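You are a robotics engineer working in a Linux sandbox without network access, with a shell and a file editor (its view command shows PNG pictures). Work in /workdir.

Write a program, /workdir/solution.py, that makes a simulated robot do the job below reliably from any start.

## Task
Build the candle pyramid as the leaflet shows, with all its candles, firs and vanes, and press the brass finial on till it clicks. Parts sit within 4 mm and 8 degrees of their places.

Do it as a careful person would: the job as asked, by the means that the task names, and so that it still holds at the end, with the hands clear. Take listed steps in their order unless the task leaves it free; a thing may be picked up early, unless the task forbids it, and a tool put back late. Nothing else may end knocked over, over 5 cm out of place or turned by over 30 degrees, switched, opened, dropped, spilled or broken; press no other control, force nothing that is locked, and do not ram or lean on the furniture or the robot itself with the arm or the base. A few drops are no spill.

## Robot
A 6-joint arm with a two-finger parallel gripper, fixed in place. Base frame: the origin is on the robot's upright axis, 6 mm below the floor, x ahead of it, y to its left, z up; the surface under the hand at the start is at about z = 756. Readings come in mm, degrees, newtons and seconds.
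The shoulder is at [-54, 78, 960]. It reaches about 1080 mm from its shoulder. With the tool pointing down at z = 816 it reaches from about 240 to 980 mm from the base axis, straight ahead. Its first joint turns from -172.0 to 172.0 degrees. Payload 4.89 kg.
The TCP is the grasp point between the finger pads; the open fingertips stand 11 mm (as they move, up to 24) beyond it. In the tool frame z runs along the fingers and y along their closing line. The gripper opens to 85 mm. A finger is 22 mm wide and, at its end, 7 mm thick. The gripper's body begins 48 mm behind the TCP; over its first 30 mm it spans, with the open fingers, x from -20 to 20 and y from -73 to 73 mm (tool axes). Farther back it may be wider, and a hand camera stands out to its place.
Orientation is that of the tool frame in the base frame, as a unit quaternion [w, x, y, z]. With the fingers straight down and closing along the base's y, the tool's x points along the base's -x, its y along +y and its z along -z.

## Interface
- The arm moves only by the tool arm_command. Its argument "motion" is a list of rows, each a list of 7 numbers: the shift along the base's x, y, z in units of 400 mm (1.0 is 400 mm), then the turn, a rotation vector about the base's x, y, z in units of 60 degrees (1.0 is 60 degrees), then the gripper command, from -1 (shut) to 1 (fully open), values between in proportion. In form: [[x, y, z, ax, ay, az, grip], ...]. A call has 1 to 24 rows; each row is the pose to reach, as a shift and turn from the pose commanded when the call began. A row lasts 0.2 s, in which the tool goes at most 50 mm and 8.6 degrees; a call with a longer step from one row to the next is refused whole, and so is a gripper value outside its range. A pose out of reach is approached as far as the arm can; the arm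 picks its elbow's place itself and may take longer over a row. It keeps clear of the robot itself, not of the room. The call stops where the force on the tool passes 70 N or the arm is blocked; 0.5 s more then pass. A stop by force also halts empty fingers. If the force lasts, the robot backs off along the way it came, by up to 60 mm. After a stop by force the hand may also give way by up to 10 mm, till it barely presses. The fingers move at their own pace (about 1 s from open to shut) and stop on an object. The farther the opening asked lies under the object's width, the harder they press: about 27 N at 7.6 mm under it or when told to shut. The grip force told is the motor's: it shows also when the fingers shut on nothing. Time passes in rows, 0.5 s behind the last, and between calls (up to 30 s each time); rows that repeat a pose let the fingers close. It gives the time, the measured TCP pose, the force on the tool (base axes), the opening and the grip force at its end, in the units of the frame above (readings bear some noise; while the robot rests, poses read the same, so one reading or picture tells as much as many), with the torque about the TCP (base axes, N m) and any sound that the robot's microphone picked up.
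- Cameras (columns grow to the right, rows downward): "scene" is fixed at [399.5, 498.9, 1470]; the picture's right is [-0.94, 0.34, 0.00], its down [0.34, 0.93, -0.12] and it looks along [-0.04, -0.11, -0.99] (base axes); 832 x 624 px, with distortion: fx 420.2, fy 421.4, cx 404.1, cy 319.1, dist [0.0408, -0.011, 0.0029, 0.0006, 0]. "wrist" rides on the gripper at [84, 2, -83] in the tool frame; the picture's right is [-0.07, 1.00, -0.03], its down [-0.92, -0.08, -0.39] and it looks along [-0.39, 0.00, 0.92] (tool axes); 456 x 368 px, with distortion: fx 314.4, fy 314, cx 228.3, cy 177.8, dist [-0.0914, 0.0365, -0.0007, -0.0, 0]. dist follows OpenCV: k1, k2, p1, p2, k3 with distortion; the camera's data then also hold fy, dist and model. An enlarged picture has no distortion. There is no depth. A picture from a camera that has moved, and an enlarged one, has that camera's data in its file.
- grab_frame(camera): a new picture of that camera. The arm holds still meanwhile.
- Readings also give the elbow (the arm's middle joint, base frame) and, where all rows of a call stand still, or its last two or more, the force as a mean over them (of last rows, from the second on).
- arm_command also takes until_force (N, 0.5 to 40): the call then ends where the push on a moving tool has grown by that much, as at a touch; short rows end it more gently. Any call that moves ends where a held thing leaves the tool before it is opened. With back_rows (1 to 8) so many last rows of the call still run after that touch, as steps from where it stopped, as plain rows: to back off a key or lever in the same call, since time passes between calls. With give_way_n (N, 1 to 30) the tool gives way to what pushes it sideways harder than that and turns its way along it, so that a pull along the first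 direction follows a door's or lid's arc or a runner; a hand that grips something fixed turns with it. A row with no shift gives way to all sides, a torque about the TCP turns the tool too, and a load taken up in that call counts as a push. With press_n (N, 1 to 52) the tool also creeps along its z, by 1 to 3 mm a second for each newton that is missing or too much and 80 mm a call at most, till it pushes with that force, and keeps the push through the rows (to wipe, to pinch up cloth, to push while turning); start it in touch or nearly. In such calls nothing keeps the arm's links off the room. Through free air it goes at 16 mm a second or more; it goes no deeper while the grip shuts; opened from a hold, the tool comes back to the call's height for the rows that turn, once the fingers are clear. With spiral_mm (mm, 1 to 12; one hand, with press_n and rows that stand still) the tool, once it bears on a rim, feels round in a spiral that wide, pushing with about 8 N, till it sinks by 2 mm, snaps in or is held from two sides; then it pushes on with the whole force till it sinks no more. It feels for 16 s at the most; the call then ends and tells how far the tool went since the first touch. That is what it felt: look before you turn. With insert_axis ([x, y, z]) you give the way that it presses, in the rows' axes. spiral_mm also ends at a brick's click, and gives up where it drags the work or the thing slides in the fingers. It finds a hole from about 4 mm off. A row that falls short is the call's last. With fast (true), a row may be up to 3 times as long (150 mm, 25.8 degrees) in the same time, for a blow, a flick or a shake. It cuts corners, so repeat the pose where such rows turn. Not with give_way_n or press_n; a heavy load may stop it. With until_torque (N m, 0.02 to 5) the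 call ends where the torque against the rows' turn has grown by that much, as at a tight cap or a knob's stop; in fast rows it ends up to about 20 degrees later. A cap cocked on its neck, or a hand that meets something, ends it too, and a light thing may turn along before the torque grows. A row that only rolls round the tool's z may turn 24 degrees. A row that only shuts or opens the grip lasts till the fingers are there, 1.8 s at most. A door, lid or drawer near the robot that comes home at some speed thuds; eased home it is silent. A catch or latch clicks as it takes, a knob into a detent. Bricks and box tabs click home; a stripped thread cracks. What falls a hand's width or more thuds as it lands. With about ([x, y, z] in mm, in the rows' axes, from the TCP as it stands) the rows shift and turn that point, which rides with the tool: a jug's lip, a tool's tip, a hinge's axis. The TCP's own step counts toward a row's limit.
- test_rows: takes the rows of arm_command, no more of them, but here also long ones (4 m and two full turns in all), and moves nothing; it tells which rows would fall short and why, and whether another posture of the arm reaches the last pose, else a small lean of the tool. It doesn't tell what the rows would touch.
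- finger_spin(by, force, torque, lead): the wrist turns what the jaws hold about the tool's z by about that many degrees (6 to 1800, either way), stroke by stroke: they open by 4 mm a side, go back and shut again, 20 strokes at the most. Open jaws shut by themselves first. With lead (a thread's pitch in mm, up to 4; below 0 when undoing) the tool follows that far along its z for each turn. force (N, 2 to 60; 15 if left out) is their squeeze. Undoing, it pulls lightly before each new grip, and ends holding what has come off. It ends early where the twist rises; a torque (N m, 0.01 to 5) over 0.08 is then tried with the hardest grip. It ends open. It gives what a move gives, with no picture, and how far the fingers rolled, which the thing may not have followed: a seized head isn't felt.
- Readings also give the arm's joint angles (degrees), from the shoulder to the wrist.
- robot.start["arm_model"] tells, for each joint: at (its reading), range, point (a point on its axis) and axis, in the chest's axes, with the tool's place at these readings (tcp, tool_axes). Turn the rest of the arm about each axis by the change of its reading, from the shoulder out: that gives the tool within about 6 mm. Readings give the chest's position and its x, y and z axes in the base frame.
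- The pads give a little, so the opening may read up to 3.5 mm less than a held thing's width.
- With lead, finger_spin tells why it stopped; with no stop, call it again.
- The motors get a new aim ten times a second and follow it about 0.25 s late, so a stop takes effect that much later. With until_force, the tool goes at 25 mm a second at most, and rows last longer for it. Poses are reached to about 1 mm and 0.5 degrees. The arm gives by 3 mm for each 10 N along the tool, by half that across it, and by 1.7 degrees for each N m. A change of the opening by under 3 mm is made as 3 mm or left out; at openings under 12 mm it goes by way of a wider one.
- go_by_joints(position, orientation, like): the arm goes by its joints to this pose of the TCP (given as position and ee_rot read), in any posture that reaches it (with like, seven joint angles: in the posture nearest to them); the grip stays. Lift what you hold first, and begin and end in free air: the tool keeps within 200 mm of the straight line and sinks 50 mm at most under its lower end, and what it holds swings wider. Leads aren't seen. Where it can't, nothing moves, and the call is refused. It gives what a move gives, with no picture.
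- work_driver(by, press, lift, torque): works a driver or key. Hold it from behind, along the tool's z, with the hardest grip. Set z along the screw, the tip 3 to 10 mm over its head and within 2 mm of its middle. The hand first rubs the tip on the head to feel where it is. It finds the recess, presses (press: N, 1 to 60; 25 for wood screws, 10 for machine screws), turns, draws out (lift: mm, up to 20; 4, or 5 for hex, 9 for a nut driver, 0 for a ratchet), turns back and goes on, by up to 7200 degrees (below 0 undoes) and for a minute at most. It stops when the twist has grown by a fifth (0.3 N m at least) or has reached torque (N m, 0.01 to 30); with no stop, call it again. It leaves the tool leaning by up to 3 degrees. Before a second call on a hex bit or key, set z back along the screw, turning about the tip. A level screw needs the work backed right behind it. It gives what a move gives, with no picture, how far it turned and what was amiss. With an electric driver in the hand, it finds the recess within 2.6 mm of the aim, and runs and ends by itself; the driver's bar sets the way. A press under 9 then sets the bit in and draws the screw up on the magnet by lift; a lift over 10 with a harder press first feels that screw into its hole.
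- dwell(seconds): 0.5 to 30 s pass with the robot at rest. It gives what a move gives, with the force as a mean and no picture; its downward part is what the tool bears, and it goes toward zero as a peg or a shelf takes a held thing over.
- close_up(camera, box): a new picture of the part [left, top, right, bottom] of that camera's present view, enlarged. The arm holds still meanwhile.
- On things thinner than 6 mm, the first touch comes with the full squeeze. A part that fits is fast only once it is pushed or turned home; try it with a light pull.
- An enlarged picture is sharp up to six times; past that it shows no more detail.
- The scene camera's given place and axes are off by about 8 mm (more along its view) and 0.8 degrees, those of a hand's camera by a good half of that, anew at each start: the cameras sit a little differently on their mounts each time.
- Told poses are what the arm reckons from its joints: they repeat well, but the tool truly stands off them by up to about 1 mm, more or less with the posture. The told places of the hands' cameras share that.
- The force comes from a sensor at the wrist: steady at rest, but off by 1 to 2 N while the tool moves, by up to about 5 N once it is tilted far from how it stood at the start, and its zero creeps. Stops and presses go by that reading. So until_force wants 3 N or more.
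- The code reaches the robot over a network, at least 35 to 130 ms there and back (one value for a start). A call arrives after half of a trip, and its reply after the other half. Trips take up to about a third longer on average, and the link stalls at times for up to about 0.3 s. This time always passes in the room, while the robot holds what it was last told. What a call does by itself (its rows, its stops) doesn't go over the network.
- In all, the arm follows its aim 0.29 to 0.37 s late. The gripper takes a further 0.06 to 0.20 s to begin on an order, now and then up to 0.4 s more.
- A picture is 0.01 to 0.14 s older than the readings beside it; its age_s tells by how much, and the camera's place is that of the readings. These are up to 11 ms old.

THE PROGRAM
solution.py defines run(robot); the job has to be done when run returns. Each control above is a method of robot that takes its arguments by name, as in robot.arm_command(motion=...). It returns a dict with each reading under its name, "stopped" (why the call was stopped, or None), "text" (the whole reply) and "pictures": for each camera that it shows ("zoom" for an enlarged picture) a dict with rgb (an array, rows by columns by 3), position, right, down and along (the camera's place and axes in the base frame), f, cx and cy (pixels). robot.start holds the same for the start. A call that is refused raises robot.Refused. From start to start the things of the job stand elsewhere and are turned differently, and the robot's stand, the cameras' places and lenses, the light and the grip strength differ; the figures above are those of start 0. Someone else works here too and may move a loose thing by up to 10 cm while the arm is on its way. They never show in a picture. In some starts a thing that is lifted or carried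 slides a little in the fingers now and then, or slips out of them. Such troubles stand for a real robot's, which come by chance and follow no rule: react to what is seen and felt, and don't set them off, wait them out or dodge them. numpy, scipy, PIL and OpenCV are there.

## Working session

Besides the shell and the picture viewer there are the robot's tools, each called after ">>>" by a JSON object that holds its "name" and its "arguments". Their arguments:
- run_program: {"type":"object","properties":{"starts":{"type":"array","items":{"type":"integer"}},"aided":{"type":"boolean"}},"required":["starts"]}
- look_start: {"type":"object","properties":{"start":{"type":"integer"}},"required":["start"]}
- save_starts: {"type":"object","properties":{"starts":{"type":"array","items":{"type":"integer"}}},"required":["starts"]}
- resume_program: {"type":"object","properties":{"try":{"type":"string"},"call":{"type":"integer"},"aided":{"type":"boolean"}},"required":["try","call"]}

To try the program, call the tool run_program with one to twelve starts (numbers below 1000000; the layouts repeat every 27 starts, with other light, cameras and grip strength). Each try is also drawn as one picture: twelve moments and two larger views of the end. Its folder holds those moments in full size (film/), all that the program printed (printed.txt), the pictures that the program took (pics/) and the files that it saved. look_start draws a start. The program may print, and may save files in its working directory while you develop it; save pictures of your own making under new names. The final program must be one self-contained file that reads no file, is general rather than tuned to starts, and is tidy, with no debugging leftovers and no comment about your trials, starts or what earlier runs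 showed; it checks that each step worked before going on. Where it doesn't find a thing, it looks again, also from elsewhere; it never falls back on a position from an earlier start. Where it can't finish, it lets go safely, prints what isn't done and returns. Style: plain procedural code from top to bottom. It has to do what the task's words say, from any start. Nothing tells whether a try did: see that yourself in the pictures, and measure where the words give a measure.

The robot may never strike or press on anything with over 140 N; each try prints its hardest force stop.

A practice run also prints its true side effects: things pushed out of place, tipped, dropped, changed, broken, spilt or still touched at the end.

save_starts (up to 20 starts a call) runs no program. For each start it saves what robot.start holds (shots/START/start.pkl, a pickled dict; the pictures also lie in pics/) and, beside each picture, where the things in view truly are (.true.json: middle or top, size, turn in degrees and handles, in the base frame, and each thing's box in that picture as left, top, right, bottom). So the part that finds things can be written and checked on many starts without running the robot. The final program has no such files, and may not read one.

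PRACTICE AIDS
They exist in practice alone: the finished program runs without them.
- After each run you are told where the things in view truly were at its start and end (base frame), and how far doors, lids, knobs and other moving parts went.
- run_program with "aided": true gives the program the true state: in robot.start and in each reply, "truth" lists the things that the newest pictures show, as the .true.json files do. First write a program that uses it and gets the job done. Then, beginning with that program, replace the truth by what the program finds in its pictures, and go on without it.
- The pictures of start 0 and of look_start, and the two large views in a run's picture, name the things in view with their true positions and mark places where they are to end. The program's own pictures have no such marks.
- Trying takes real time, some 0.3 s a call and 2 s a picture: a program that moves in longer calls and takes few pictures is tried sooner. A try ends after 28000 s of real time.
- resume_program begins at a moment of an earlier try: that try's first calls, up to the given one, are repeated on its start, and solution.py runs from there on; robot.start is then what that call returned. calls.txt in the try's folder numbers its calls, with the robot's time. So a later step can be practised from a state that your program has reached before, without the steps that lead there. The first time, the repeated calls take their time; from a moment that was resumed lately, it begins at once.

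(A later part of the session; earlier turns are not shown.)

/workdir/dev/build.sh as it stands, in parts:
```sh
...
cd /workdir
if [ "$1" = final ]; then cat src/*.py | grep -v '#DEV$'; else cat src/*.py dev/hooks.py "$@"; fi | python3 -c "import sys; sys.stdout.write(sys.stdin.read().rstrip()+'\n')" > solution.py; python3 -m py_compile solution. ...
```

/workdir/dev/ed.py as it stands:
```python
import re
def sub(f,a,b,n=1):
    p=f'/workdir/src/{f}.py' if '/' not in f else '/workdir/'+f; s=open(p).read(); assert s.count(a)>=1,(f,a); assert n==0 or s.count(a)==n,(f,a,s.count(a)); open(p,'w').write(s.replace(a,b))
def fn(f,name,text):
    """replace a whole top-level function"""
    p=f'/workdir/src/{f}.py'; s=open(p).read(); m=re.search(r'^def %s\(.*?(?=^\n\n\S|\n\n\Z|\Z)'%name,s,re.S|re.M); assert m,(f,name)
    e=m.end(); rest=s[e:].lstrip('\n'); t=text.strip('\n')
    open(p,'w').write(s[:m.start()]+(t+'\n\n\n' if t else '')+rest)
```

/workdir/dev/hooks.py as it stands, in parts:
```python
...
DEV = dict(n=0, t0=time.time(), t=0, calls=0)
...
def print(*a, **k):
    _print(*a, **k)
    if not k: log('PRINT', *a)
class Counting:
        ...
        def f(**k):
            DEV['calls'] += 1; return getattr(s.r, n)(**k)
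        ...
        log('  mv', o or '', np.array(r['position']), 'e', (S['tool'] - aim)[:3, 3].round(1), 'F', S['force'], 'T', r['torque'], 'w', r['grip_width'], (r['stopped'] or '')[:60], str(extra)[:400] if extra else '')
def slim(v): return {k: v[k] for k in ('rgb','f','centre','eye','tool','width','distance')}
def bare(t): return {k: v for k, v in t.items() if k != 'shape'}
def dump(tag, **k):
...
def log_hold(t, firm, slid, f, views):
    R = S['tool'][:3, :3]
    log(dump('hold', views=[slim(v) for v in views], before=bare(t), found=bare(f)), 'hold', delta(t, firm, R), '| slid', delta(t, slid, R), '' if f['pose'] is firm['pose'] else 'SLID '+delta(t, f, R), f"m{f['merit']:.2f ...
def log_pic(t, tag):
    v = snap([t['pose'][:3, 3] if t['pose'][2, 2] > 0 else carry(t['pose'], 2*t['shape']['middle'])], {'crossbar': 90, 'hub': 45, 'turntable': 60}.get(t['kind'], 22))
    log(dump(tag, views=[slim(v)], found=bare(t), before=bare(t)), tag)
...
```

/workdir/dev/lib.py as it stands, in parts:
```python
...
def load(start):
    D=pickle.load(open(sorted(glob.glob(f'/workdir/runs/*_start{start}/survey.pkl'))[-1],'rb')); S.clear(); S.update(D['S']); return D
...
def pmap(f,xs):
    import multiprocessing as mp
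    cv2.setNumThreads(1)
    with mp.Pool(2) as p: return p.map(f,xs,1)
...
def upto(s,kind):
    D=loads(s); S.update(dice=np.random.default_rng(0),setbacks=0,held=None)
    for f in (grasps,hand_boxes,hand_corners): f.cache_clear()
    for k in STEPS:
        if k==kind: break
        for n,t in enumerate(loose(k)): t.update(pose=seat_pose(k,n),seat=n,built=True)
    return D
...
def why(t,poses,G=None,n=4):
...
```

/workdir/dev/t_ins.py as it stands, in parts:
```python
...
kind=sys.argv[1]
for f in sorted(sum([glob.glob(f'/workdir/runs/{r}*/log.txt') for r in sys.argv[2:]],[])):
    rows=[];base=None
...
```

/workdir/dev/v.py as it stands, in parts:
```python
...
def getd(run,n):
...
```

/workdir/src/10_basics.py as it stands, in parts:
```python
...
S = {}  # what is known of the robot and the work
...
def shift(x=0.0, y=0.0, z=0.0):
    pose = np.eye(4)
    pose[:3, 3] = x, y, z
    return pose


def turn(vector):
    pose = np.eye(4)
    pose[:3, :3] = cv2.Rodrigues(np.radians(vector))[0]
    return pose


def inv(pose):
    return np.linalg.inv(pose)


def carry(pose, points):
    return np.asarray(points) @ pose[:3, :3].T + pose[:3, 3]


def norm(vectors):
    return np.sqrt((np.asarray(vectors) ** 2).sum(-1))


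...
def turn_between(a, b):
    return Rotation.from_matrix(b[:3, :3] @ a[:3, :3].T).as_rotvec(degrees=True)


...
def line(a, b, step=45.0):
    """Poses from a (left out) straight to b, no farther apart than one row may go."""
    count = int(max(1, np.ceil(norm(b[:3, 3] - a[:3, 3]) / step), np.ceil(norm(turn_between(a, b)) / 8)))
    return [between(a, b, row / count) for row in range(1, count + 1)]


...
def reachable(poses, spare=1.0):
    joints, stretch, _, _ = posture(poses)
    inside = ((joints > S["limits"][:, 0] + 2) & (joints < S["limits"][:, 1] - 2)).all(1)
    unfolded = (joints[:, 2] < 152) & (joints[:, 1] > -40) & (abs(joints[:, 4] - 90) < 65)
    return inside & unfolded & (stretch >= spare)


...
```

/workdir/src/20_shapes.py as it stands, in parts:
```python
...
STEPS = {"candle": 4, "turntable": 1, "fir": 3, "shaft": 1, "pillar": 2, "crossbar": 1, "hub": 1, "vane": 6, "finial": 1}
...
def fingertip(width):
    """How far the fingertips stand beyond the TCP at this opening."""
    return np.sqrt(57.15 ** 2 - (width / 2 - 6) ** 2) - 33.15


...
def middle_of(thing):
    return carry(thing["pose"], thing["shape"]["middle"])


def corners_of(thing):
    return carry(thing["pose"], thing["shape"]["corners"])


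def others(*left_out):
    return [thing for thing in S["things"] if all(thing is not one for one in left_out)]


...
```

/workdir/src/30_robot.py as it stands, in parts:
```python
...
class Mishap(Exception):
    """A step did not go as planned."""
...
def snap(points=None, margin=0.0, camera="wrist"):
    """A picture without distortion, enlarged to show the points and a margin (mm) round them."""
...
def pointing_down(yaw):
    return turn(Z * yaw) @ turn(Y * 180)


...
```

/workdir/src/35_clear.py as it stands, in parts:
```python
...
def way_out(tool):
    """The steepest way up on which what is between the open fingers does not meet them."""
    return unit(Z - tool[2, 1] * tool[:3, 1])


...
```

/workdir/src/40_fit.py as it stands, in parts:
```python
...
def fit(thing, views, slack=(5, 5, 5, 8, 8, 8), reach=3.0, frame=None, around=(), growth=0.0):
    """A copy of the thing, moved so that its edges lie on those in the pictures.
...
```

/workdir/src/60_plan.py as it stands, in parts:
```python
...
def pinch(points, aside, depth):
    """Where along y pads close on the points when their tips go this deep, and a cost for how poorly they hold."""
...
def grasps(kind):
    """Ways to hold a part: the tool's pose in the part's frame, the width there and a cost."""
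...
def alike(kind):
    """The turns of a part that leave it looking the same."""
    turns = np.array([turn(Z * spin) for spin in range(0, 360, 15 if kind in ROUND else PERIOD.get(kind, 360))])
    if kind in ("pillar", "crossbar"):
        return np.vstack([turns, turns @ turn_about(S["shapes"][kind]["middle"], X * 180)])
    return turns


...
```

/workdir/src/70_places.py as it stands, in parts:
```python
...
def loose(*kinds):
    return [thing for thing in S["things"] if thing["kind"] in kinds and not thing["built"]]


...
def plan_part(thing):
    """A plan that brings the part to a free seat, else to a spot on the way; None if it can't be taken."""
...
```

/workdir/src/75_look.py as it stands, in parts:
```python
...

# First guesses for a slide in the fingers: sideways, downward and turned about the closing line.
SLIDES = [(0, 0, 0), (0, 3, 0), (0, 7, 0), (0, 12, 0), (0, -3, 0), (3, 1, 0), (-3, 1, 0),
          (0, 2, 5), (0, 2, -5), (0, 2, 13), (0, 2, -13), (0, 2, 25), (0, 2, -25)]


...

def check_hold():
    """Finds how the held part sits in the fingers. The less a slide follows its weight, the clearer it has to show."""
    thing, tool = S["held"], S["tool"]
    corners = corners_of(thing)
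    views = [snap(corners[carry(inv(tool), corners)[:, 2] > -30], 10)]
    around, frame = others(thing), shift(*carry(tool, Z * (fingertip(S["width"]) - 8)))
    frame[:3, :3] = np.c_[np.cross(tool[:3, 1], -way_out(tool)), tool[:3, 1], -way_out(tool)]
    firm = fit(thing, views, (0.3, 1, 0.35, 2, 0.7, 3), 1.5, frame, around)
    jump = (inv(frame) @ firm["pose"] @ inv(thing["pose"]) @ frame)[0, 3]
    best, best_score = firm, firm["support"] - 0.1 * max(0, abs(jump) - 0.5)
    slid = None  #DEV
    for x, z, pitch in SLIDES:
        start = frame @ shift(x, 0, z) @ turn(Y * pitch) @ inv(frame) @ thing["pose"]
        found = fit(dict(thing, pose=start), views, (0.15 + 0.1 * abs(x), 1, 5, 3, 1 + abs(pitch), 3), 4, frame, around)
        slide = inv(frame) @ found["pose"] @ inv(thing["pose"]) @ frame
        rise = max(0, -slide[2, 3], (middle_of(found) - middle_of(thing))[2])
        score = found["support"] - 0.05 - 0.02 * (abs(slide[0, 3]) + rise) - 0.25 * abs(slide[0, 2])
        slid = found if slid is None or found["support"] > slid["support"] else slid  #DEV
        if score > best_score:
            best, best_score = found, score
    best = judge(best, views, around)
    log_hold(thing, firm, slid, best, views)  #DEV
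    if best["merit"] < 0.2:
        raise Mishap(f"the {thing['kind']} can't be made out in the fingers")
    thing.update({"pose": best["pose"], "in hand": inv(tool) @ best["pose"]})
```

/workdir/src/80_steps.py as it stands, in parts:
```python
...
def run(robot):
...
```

View /workdir/dev/a.png

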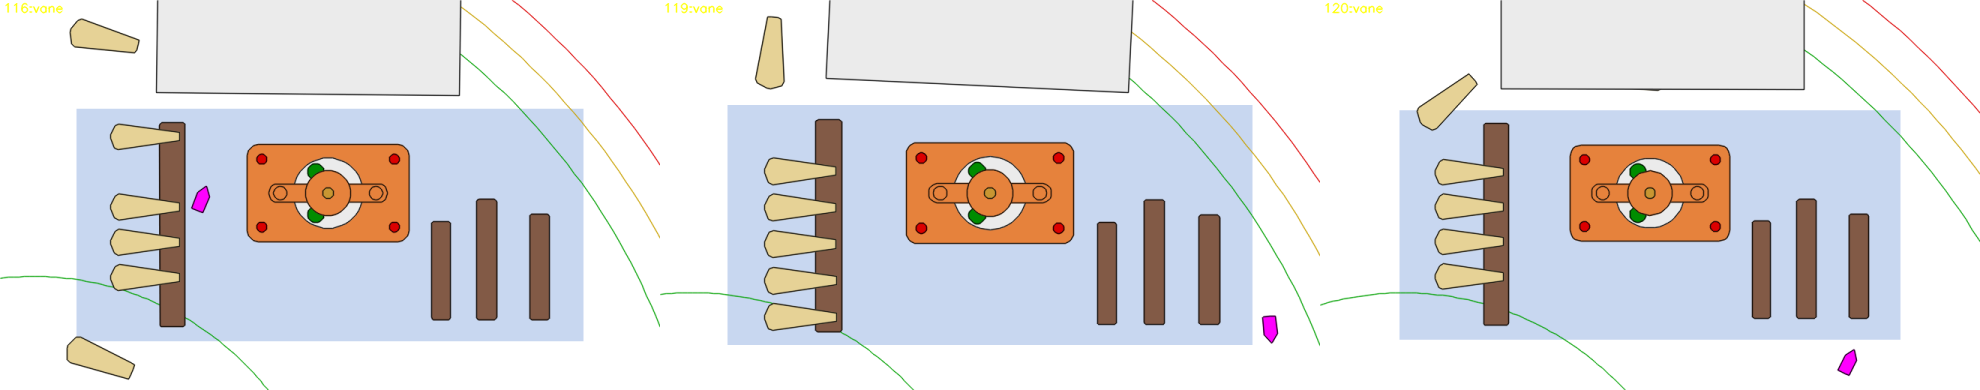

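```bash
cd /workdir && export OMP_NUM_THREADS=1 && cat > dev/x.py <<'E'
exec(open('/workdir/dev/lib.py').read())
upto(110,'fir'); t=max(loose('fir'),key=lambda t:norm(t['pose'][:2,3]))
print(norm((t['pose'][:3,3]-S['shoulder'])[:2]),t['pose'][:3,3],S['shoulder'],S['hand'],S['wrist'],S['upper'],S['fore'],S['offset'],len(grasps('fir')))
why(t,t['pose']@alike('fir'),n=8)
sh=loose('shaft')[0]; S['things']=others(sh); why(t,t['pose']@alike('fir'),n=4); print(plan_part(t))
for lean in range(0,70,5):
    r=900
    while reachable(shift(S['shoulder'][0]+r,S['shoulder'][1],S['ground'][2,3]+10)@turn(-Y*lean)@pointing_down(0),3)[0]: r+=1
    print(lean,r,end='; ')
print({k:len(grasps(k)) for k in STEPS})
E
python3 dev/x.py; grep -o '"[^"]*vane[^}]*' shots/12/pics/*scene*.true.json | cut -c1-150 | head -8; python3 -c "
import pickle,glob
for s in (2,29,56,3,30,57):
    try:
        d=pickle.load(open(f'/workdir/shots/{s}/start.pkl','rb')); import json; j=json.load(open(glob.glob(f'/workdir/shots/{s}/pics/*scene*.true.json')[0])); j=j if isinstance(j,list) else j.get('things',j); print(s,[(t['name'],t.get('middle') or t.get('top')) for t in j if 'cross' in t['name'] or 'base' in t['name']])
    except Exception as e: print(s,e)
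"
```

```text
1076.6629784269992 [905.6  666.55 753.1 ] [ 60.    0.1 959.9] 242.02393000000004 99.99912999999994 425.04379045749556 392.099705071789 134.0393 399
 reachable 137
  ground 3.4 gap 0.0 room 0.0 arm 0 c18 p-45 r0 tip[ 0.   0.  12.2] w21.6 lean 46
  ground 2.9 gap 0.0 room 0.0 arm 0 c14 p-45 r0 tip[-0.8  0.  11.4] w21.6 lean 46
  ground 2.0 gap 0.0 room 0.0 arm 0 c11 p-45 r0 tip[-1.8  0.  10.5] w21.6 lean 46
  ground 8.1 gap 0.0 room 0.0 arm 0 c19 p-45 r0 tip[-4.2  0.  16.5] w21.6 lean 46
  ground 7.2 gap 0.0 room 0.0 arm 0 c16 p-45 r0 tip[-5.1  0.  15.6] w21.6 lean 46
  ground 2.3 gap 0.0 room 0.0 arm 0 c18 p45 r0 tip[ 4.2  0.  16.5] w21.6 lean 46
  ground 6.5 gap 0.0 room 0.0 arm 0 c21 p-55 r0 tip[-3.4  0.  17.1] w21.6 lean 56
  ground 5.8 gap 0.0 room 0.0 arm 0 c16 p-55 r0 tip[-4.4  0.  16.5] w21.6 lean 56
 reachable 137
  ground 1.5 gap 0.0 room 0.0 arm 0 c14 p45 r0 tip[ 5.1  0.  15.6] w21.6 lean 46
  ground 3.4 gap 3.8 room 3.8 arm -0 c18 p-45 r0 tip[ 0.   0.  12.2] w21.6 lean 46
  ground 2.9 gap 3.6 room 3.6 arm -1 c14 p-45 r0 tip[-0.8  0.  11.4] w21.6 lean 46
  ground 0.1 gap 0.6 room 0.6 arm -2 c19 p-40 r0 tip[4.6 0.  8.4] w21.6 lean 41
None
0 923; 5 944; 10 964; 15 984; 20 1001; 25 1018; 30 1032; 35 1044; 40 1054; 45 1062; 50 1068; 55 1070; 60 1070; 65 1068; {'candle': 545, 'turntable': 344, 'fir': 399, 'shaft': 910, 'pillar': 718, 'crossbar': 5783, 'hub': 160, 'vane': 862, 'finial': 1072}
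"vane hub", "centre": [366.0, 392.0, 766.0], "size": [59.0, 59.0, 15.0], "yaw": -52.0, "tilt": 0, "foot_top_z": [759.0, 773.0], "box": [346, 277, 372,
"pyramid vane", "centre": [28.0, 325.0, 757.0], "size": [91.0, 34.0, 27.0], "yaw": 156.0, "tilt": 39, "foot_top_z": [731.0, 784.0], "box": [484, 270, 
"pyramid vane", "centre": [100.0, 429.0, 772.0], "size": [91.0, 34.0, 27.0], "yaw": -174.0, "tilt": 3, "foot_top_z": [756.0, 788.0], "box": [451, 311,
"pyramid vane", "centre": [95.0, 475.0, 772.0], "size": [91.0, 34.0, 27.0], "yaw": -174.0, "tilt": 3, "foot_top_z": [756.0, 788.0], "box": [451, 332, 
2 [('pyramid crossbar', None)]
29 [('pyramid crossbar', None)]
56 [('pyramid crossbar', None)]
3 [('pyramid crossbar', None)]
30 [('pyramid crossbar', None)]
57 [('pyramid crossbar', None)]
```

```bash
cd /workdir && grep -B7 -A6 "slipped" runs/01[2-4]*/log.txt | cut -c1-210 | sed 's/runs\///; s/\/log.txt//' | head -60; grep -h "hold" runs/014*/log.txt | cut -c1-70 | head -30
```

```text
014_start113-[984|1148|c666] #39 fit vane 2 d[ 0.1  -0.06 -0.21] r[-0.9  0.1 -0.1] s0.81 m0.81 n100 tilt3.7 z15.8
014_start113-[984|1149|c666] plan vane [-256.  -73.   15.] cost 27 w 11.6 lean 4 seat 5 tip [6.4 0.  6.4]
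014_start113-[988|1152|c669] #40 fit vane 1 d[-0.19  0.21  0.  ] r[-0.  -0.   0.1] s0.75 m0.75 n52 tilt3.7 z15.8
014_start113-[989|1153|c670]   mv {'until_force': 6} [324.7 409.  821.8] e [ 0.2 -0.1 -0.4] F [ 1.1 -0.8  0. ] T [0.12, 0.15, 0.03] w 18.9  
014_start113-[992|1154|c671]   mv {'until_force': 5} [324.6 409.3 807. ] e [0.1 0.2 0.8] F [ 0.1 -0.8 -0.1] T [0.13, 0.01, 0.03] w 18.9  
014_start113-[995|1162|c674] #41 hold d[-0.08 -0.59 -0.41] r[-0.7 -0.4  0.1] s0.55 | slid d[-0.13 -0.58 -0.37] r[-0.7 -0.5  0.1] s0.56  m0.55
014_start113-[1000|1167|c675]   mv  [397.3 431.2 982.5] e [-7.9 -1.8 -2.1] F [ 1.  -0.8 -0.7] T [0.1, 0.15, 0.0] w 3.7 stopped in row 18: the held thing left the tool; the command {'heard': 'thud',
014_start113:[1000|1167|c675] PRINT Setback: a vane slipped out of the fingers.
014_start113-[1002|1171|c677] ===== vane
014_start113-[1017|1182|c687] #42 search vane [(array([-256.,   75.,   15.]), np.float64(0.62)), (array([-130.,   40.,    7.]), np.float64(0.71))]
014_start113-[1028|1191|c693] #43 fit vane 2 d[0.04 0.24 0.05] r[-0.8  0.3 -0.3] s0.70 m0.70 n101 tilt31.8 z12.4
014_start113-[1028|1192|c693] plan vane [-130.   40.    7.] cost 42 w 11.6 lean 39 seat 5 tip [7.2 0.  7.8]
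014_start113-[1035|1198|c696] #44 fit vane 1 d[0.52 0.43 0.  ] r[ 0.   0.  -0.5] s0.57 m0.57 n53 tilt31.8 z12.4
014_start113-[1036|1199|c697]   mv {'until_force': 6} [409.2 480.3 810.8] e [ 0.5 -0.1 -0.1] F [ 0.5  0.2 -1.9] T [-0.13, -0.07, -0.02] w 18.5  
[712|776|c456] #3 hold d[0.3  1.4  0.13] r[ 0.6  0.1 -0.2] s0.75 | sli
[718|785|c458] #4 hold d[ 0.06 -0.16  0.  ] r[-0.3 -0.   0.1] s0.84 | 
[751|819|c480] #8 hold d[ 0.11 -0.61  0.03] r[ 0.6  0.2 -0.1] s0.78 | 
[758|827|c483] #9 hold d[-0.03 -0.05 -0.07] r[0.  0.3 0.1] s0.75 | sli
[793|860|c505] #13 hold d[ 0.1  -1.13 -0.21] r[ 0.3 -0.4  1.5] s0.55 |
[800|868|c511] #15 hold d[ 0.15  0.68 -0.38] r[ 0.2 -0.5 -0.5] s0.59 |
[839|931|c546] #20 hold d[ 0.46 -0.03  0.2 ] r[-1.3 -0.2 -0.2] s0.66 |
[852|946|c553] #22 hold d[-0.35  0.37 -0.54] r[ 0.  -0.3 -0.3] s0.73 |
[898|1015|c590] #27 hold d[ 0.29 -0.51 -0.36] r[-1.5 -0.7  0.1] s0.57 
[904|1023|c596] #29 hold d[0.37 0.58 1.36] r[ 0.9  1.7 -0.9] s0.64 | s
[942|1078|c630] #34 hold d[-0.14  0.07 -0.17] r[-0.5 -0.1  0. ] s0.55 
[952|1090|c637] #36 hold d[ 0.17 -0.16  0.4 ] r[0.8 0.2 0.1] s0.59 | s
[995|1162|c674] #41 hold d[-0.08 -0.59 -0.41] r[-0.7 -0.4  0.1] s0.55 
[1043|1209|c701] #45 hold d[ 0.25 -1.31  0.02] r[-0.7 -0.2  1. ] s0.47
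[1053|1221|c708] #47 hold d[ 0.08  0.6  -0.05] r[-0.2 -0.3 -0.7] s0.60
[1098|1282|c745] #52 hold d[-0.08 -0.62 -0.38] r[-0.7 -0.6  0.2] s0.51
[1105|1291|c751] #54 hold d[ 0.06 -0.32 -0.05] r[-0.5 -0.3 -0.1] s0.51
[1146|1352|c787] #59 hold d[-0.08 -0.06 -0.  ] r[0.2 0.2 0. ] s0.71 | 
[1152|1361|c795] #62 hold d[ 0.26 -0.07  0.32] r[-0.2  0.2  0.1] s0.62
```

```bash
cd /workdir && export OMP_NUM_THREADS=1 && python3 - <<'E'
exec(open('dev/ed.py').read())
sub('75_look','''# First guesses for a slide in the fingers: sideways, downward and turned about the closing line.
SLIDES = [(0, 0, 0), (0, 3, 0), (0, 7, 0), (0, 12, 0), (0, -3, 0), (3, 1, 0), (-3, 1, 0),
          (0, 2, 5), (0, 2, -5), (0, 2, 13), (0, 2, -13), (0, 2, 25), (0, 2, -25)]
''','''# First guesses for a slide in the fingers: sideways, downward and turned about the closing line.
SLIDES = [(0, 0, 0), (0, 3, 0), (0, 7, 0), (0, 12, 0), (3, 1, 0), (-3, 1, 0), (0, 2, 5), (0, 2, -5), (0, 2, 13), (0, 2, -13)]
FAR_SLIDES = list(itertools.product((-5, 0, 5), range(-2, 15, 4), range(-45, 46, 9)))
''')
fn('75_look','check_hold','''
def hold_view():
    """An enlarged picture of the held part, with the tool's pose at which it was taken."""
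    corners = corners_of(S["held"])
    return dict(snap(corners[carry(inv(S["tool"]), corners)[:, 2] > -30], 10), hand=S["tool"])


def is_pinched(thing):
    low, high, _ = pinch(carry(inv(S["tool"]) @ thing["pose"], thing["shape"]["skin"]), 0, fingertip(S["width"]) + 1.5)
    return high - low > S["width"] - 2


def check_hold():
    """Finds how the held part sits in the fingers. A slide counts if it shows in this picture and not in the last."""
    thing, tool, view = S["held"], S["tool"], hold_view()
    last, around, frame = thing["view"], others(thing), shift(*carry(tool, Z * (fingertip(S["width"]) - 5)))
    frame[:3, :3] = np.c_[np.cross(tool[:3, 1], -way_out(tool)), tool[:3, 1], -way_out(tool)]

    def fit_from(x, z, pitch, slack, reach):
        start = frame @ shift(x, 0, z) @ turn(Y * pitch) @ inv(frame) @ thing["pose"]
        found = fit(dict(thing, pose=start), [view], slack, reach, frame, around)
        back = last["hand"] @ inv(tool)
        before = fit(dict(thing, pose=back @ found["pose"]), [last], (0.05, 1, 0.05, 1, 0.1, 1), 1, back @ frame, around)
        return dict(found, gain=found["support"] - before["support"])

    def score(found):
        slide = inv(frame) @ found["pose"] @ inv(thing["pose"]) @ frame
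        rise = max(0, -slide[2, 3], (middle_of(found) - middle_of(thing))[2])
        return found["support"] + 0.7 * found["gain"] - 0.02 * (abs(slide[0, 3]) + rise) - 0.2 * abs(slide[0, 2])

    best = firm = fit_from(0, 0, 0, (0.15, 1, 0.2, 2, 0.4, 3), 1.5)
    for guesses in (SLIDES, FAR_SLIDES):
        fits = [fit_from(x, z, pitch, (0.3 + 0.5 * abs(x), 1, 4, 2, 1 + abs(pitch), 2), 3.5) for x, z, pitch in guesses]
        slid = [found for found in fits if found["gain"] > firm["gain"] + 0.2 and found["support"] > firm["support"] + 0.07]
        best = max([best, *filter(is_pinched, slid)], key=score)
        if best is firm and firm["gain"] > -0.2:
            break
    log_hold(thing, firm, max(fits, key=score), best, [view, last])  #DEV
    if best["support"] < 0.25:
        raise Mishap(f"the {thing['kind']} can't be made out in the fingers")
    thing.update({"pose": best["pose"], "in hand": inv(tool) @ best["pose"], "view": view})
''')
sub('dev/hooks.py',"def slim(v): return {k: v[k] for k in ('rgb','f','centre','eye','tool','width','distance')}","def slim(v): return {k: v[k] for k in ('rgb','f','centre','eye','tool','width','distance','hand') if k in v}")
sub('dev/hooks.py',"if k != 'shape'}","if k not in ('shape', 'view')}")
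sub('dev/hooks.py',"""s{b['support']:.2f}\"""","""s{b['support']:.2f}\"+(f" g{b['gain']:.2f}" if 'gain' in b else '')""")
sub('dev/hooks.py',""", f"m{f['merit']:.2f}")\ndef log_pic""",""")\ndef log_pic""")
E
cat > dev/t_hold.py <<'E'
"""t_hold.py RUN[:n..] ; old dumps: pairs of checks serve as each other's reference"""
exec(open('/workdir/dev/v.py').read())
def delta(a, b, R=np.eye(3)): return f"d{((middle_of(b)-middle_of(a))@R).round(1)} r{(turn_between(a['pose'], b['pose'])@R).round(1)} s{b['support']:.2f} g{b['gain']:.2f}"
def job(a):
    global log_hold,hold_view
    run,*ks=a.split(':'); out=[]; prev=None; stats=[]
    def log_hold(t,firm,slid,f,views):
        R=S['tool'][:3,:3]; stats.append((firm['support'],firm['gain'],slid['gain']-firm['gain']))
        if ks or f is not firm or firm['gain']<-.2 or firm['support']<.33: out.append(f"{run[-3:]} {k} {t['kind']} {delta(t,firm,R)} | "+(delta(t,slid,R) if f is firm else 'SLID '+delta(t,f,R)))
    def test(d,ref,pose):
        global hold_view
        v=d['views'][0]; S.update(held=d['me'],tool=v.get('hand',v['tool']),width=v['width'],things=d['things']); hold_view=lambda:v; d['me'].update(view=dict(ref,hand=ref.get('hand',ref['tool'])),pose=pose)
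        try: check_hold()
        except Mishap as e: out.append(str(e))
    for k in ks or range(1,len(glob.glob(f'/workdir/runs/{run}*/d/*.pkl'))+1):
        d=getd(run,k)
        if d['tag']=='hold':
            if len(d['views'])>1: test(d,d['views'][1],d['before']['pose'])
            elif prev and abs(d['before']['in hand']-inv(prev['views'][0]['tool'])@prev['found']['pose']).max()<.3:
                h=prev['before']['in hand']; test(d,prev['views'][0],d['views'][0]['tool']@h); k=f'{k}rev'; test(prev,d['views'][0],prev['before']['pose'])
            prev=d
    st=np.array(stats); return '\n'.join(out+[f'{run} n{len(st)} support {np.percentile(st[:,0],[5,50])} gain {np.percentile(st[:,1],[5,95])} diff {np.percentile(st[:,2],[50,95])}'])
print('\n'.join(pmap(job,sys.argv[1:])))
E
time python3 dev/t_hold.py 015_start136 015_start139 015_start149 015_start155 015_start153 015_start144 014_start113 012_start113
```

```text
136 75 finial d[0.1 0.5 0. ] r[-0.3 -0.   0.2] s0.22 g-0.49 | SLID d[-1.1  0.3  1.4] r[ -0.2 -32.7   0.6] s0.81 g0.61
015_start136 n12 support [0.38 0.64] gain [-0.29  0.32] diff [0.01 0.53]
139 35 turntable d[ 0.1 -0.   0. ] r[0.1 0.  0.4] s0.29 g-0.62 | SLID d[ 0.1 -0.   7.9] r[ 0.4  0.2 -0.9] s0.90 g0.71
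139 102rev vane d[-0.1 -0.2 -0.1] r[-0.9 -0.   0.5] s0.41 g-0.21 | d[-0.6 -0.   1.1] r[-0.5  1.1  0.4] s0.47 g-0.13
139 109 vane d[0.2 0.2 0.4] r[ 0.1  0.2 -0.6] s0.31 g-0.16 | SLID d[-0.2 -0.2  2.1] r[ 0.4  1.2 -0. ] s0.51 g0.16
015_start139 n18 support [0.31 0.56] gain [-0.28  0.56] diff [0.02 0.47]
015_start149 n10 support [0.51 0.75] gain [-0.1   0.11] diff [0.02 0.05]
015_start155 n26 support [0.48 0.71] gain [-0.11  0.12] diff [0.02 0.19]
015_start153 n2 support [0.67 0.71] gain [0.04 0.1 ] diff [-0.01 -0.01]
015_start144 n6 support [0.58 0.63] gain [-0.07  0.08] diff [0.02 0.05]
014_start113 n16 support [0.46 0.62] gain [-0.1   0.26] diff [0.04 0.14]
113 64 fir d[-0.3 -0.6 -0.3] r[0.3 0.2 0.9] s0.48 g0.01 | SLID d[-1.3 -0.6  0.4] r[ 0.4  0.1 -0.2] s0.62 g0.28
113 156 vane d[ 0.2 -1.3  0.1] r[-1.   0.   3.8] s0.36 g-0.05 | SLID d[-3.1 -1.1 -1.2] r[-1.3 -0.3  3.3] s0.69 g0.36
113 166 vane d[ 0.1 -0.6  0. ] r[-0.1  0.1  1.2] s0.26 g-0.25 | SLID d[2.3 0.  3.2] r[-0.7 13.7  0.1] s0.59 g0.29
113 169 vane d[-0.1  1.1 -0.1] r[-0.1 -0.  -0.1] s0.13 g-0.13 | d[0.1 1.  0.3] r[ 0.  -0.8 -0.3] s0.20 g-0.02
the vane can't be made out in the fingers
113 169rev vane d[ 0.1 -0.4  0. ] r[0.3 0.1 1. ] s0.24 g0.09 | SLID d[2.5 0.4 3.5] r[-0.6 13.6 -0.2] s0.59 g0.44
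113 191 vane d[-0.  -0.2  0. ] r[ 0.6  0.  -1.4] s0.29 g-0.03 | d[-0.  -0.6  1.1] r[ 0.9 -0.4 -0.6] s0.33 g0.03
113 191rev vane d[-0.  -0.1  0.1] r[ 0.3  0.1 -1.5] s0.31 g0.01 | d[-0.  -0.   1.1] r[ 0.2 -1.3 -1.3] s0.32 g0.01
012_start113 n48 support [0.27 0.64] gain [-0.12  0.17] diff [0.03 0.32]
real	0m23.248s
user	0m32.599s
sys	0m0.827s
```

```bash
cd /workdir && export OMP_NUM_THREADS=1 && cat > dev/x.py <<'E'
exec(open('/workdir/dev/v.py').read())
for run in ('015_start139','015_start149'):
  for k in range(1,110):
    d=getd(run,k)
    if d['tag']=='hold' and k%2:
        T=d['before']['pose']@inv(d['before']['in hand']); V=d['views'][0]['tool']; R=T[:3,:3]
        print(k,d['before']['kind'],(V-T)[:3,3]@R,turn_between(T,V)@R,'fit d',(middle_of(d['found'])-middle_of(d['before']))@R)
E
python3 dev/x.py; ls runs/015_start139/pics | head -30 | tail -3; cat runs/015_start139/pics/$(ls runs/015_start139/pics | grep json | sed -n 40p)
```

```text
11 candle [-0.07 -0.14  0.49] [ 0.   -0.03 -0.04] fit d [ 0.28 -0.31  0.42]
13 candle [-0.22 -0.06 -0.  ] [ 0.   -0.03 -0.1 ] fit d [-0.16  0.07 -0.11]
17 candle [-0.16 -0.35  0.28] [ 0.02 -0.06 -0.08] fit d [0.07 0.04 0.01]
19 candle [-0.22 -0.02  0.05] [-0.08 -0.04 -0.06] fit d [-0.17  0.33 -0.14]
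25 candle [-0.26  0.1   0.36] [-0.12 -0.04 -0.16] fit d [-0.17  0.34 -0.18]
27 candle [-0.23  0.14  0.27] [ 0.   -0.07 -0.12] fit d [-0.07  0.08 -0.01]
33 turntable [-0.1  -0.14  0.14] [-0.17 -0.04 -0.12] fit d [-0.02 -0.04  0.09]
35 turntable [-0.12 -0.27  0.03] [-0.1   0.03 -0.12] fit d [ 0.   -0.21  7.8 ]
61 shaft [-0.31 -0.12  0.04] [-0.01 -0.1  -0.08] fit d [-0.06  0.34 -0.14]
63 shaft [-0.22 -0.06  0.17] [-0.06  0.01 -0.07] fit d [0.07 0.12 0.09]
81 finial [-0.13  0.   -0.01] [ 0.01  0.01 -0.14] fit d [ 0.07  0.05 -0.14]
85 crossbar [-0.1  -0.02  0.32] [-0.05 -0.1  -0.05] fit d [-0.05  0.3  -0.24]
89 crossbar [-0.3  -0.22  0.19] [-0.01  0.01 -0.06] fit d [-0.16 -0.13 -0.14]
107 vane [-0.04  0.26  0.26] [-0.04 -0.1   0.04] fit d [ 0.17 -0.33  0.07]
109 vane [-0.43  0.14  0.04] [-0.14 -0.05 -0.1 ] fit d [ 0.01 -0.32  0.52]
3 candle [-0.37  0.02 -0.32] [ 0.05 -0.21  0.1 ] fit d [-0.01 -0.13 -0.05]
5 candle [-0.13 -0.07 -0.3 ] [-0.02 -0.14  0.04] fit d [ 0.11 -0.15  0.14]
9 candle [ 0.02  0.23 -0.25] [ 0.04 -0.1   0.  ] fit d [ 0.02  0.82 -0.08]
11 candle [-0.36 -0.22 -0.03] [ 0.06 -0.14  0.14] fit d [-0.15 -0.41 -0.08]
15 candle [-0.32  0.03 -0.31] [ 0.08 -0.03  0.13] fit d [-0.12  0.58 -0.25]
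17 candle [-0.09 -0.04 -0.21] [-0.03 -0.03  0.08] fit d [ 0.1  -0.05  0.14]
21 candle [-0.37 -0.06 -0.35] [ 0.02 -0.04  0.07] fit d [-0.19 -0.05 -0.32]
23 candle [-0.4  -0.12 -0.26] [0.05 0.01 0.06] fit d [ 0.01 -0.08  0.02]
27 turntable [-0.46  0.12 -0.33] [-0.01 -0.08  0.07] fit d [-0.08  0.46 -0.01]
29 turntable [-0.    0.27 -0.21] [ 0.1  -0.11  0.07] fit d [0.41 0.12 0.17]
33 fir [-0.25 -0.19 -0.23] [ 0.18 -0.05  0.04] fit d [0.23 0.21 0.15]
35 fir [-0.34  0.1  -0.27] [-0.02 -0.11  0.07] fit d [-0.04  0.31 -0.09]
71 finial [-0.14 -0.4  -0.28] [ 0.   -0.11  0.09] fit d [-0.11 -0.2  -0.34]
95 vane [-0.29 -0.34 -0.35] [ 0.19 -0.15  0.01] fit d [-0.03  0.17 -0.01]
105 vane [-0.43 -0.42 -0.52] [ 0.09 -0.1   0.06] fit d [-0.1  -0.11 -0.38]
107 vane [-0.02 -0.09 -0.13] [0.03 0.04 0.11] fit d [0.45 0.55 0.4 ]
028_zoom.png
030_zoom.json
030_zoom.png
{"position": [504.9, 663.9, 1066.9], "right": [-0.4509, 0.8925, -0.0063], "down": [0.828, 0.421, 0.3705], "along": [0.3333, 0.1618, -0.9289], "f": 310.0, "cx": 216.5, "cy": 184.3, "age_s": 0.133}
```

```bash
cd /workdir && export OMP_NUM_THREADS=1 && sed -i "s/abs(d\['before'\]\['in hand'\]-inv(prev\['views'\]\[0\]\['tool'\])@prev\['found'\]\['pose'\]).max()<.3/abs(d['before']['in hand']-prev['before']['in hand']@inv(prev['before']['pose'])@prev['found']['pose']).max()<.01/" dev/t_hold.py && time python3 dev/t_hold.py 015_start136 015_start139 015_start149 015_start155 015_start153 015_start144 015_start138 014_start113 013_start122
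```

```text
multiprocessing.pool.RemoteTraceback: 
"""
Traceback (most recent call last):
  File "/workdir/dev/t_hold.py", line 22, in job
    st=np.array(stats); return '\n'.join(out+[f'{run} n{len(st)} support {np.percentile(st[:,0],[5,50])} gain {np.percentile(st[:,1],[5,95])} diff {np.percentile(st[:,2],[50,95])}'])
                                                                                        ~~^^^^^
IndexError: too many indices for array: array is 1-dimensional, but 2 were indexed
"""

The above exception was the direct cause of the following exception:

Traceback (most recent call last):
  File "/workdir/dev/t_hold.py", line 23, in <module>
    print('\n'.join(pmap(job,sys.argv[1:])))
                    ~~~~^^^^^^^^^^^^^^^^^^
  File "<string>", line 19, in pmap
IndexError: too many indices for array: array is 1-dimensional, but 2 were indexed

real	0m23.289s
user	0m43.561s
sys	0m0.593s
```

```bash
cd /workdir && export OMP_NUM_THREADS=1 && time python3 dev/t_hold.py 015_start136 015_start139 015_start149 015_start155 015_start153 015_start144 015_start138 014_start113
```

```text
136 5 candle d[0.  0.4 0. ] r[0.  0.2 0.1] s0.35 g-0.35 | SLID d[0.2 0.4 2.4] r[0.  0.2 0. ] s0.77 g0.44
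136 75 finial d[0.1 0.5 0. ] r[-0.3 -0.   0.2] s0.22 g-0.49 | SLID d[-1.1  0.3  1.4] r[ -0.2 -32.7   0.6] s0.81 g0.61
136 95rev vane d[-0.1 -1.8 -0.2] r[-2.  -0.2  4.4] s0.20 g-0.09 | d[-0.6 -0.5 -1.5] r[-5.  -0.7  3.2] s0.43 g-0.01
the vane can't be made out in the fingers
015_start136 n44 support [0.35 0.64] gain [-0.13  0.14] diff [0.02 0.18]
139 35 turntable d[ 0.1 -0.   0. ] r[0.1 0.  0.4] s0.29 g-0.62 | SLID d[ 0.1 -0.   7.9] r[ 0.4  0.2 -0.9] s0.90 g0.71
139 102rev vane d[-0.1 -0.2 -0.1] r[-0.9 -0.   0.5] s0.41 g-0.21 | d[-0.6 -0.   1.1] r[-0.5  1.1  0.4] s0.47 g-0.13
139 109 vane d[0.2 0.2 0.4] r[ 0.1  0.2 -0.6] s0.31 g-0.16 | SLID d[-0.2 -0.2  2.1] r[ 0.4  1.2 -0. ] s0.51 g0.16
015_start139 n42 support [0.38 0.61] gain [-0.16  0.22] diff [0.02 0.26]
015_start149 n44 support [0.44 0.68] gain [-0.1   0.11] diff [0.02 0.07]
155 144 vane d[-0.  -0.2 -0. ] r[-0.4 -0.   0.4] s0.03 g-0.28 | SLID d[-2.2  0.1 -3. ] r[-0.4 -7.1  0.4] s0.60 g0.15
155 144rev vane d[ 0.  -0.2  0. ] r[-0.5  0.   0.6] s0.30 g0.16 | d[-8.   0.3  7.6] r[-0.5 -2.1  0.3] s0.56 g0.14
015_start155 n42 support [0.46 0.67] gain [-0.11  0.12] diff [0.02 0.23]
015_start153 n26 support [0.5  0.66] gain [-0.08  0.08] diff [0.02 0.07]
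015_start144 n8 support [0.58 0.64] gain [-0.06  0.08] diff [0.03 0.06]
015_start138 n30 support [0.71 0.78] gain [-0.07  0.06] diff [0.01 0.04]
014_start113 n18 support [0.46 0.59] gain [-0.09  0.25] diff [0.04 0.14]
real	0m23.715s
user	0m44.126s
sys	0m0.523s
```

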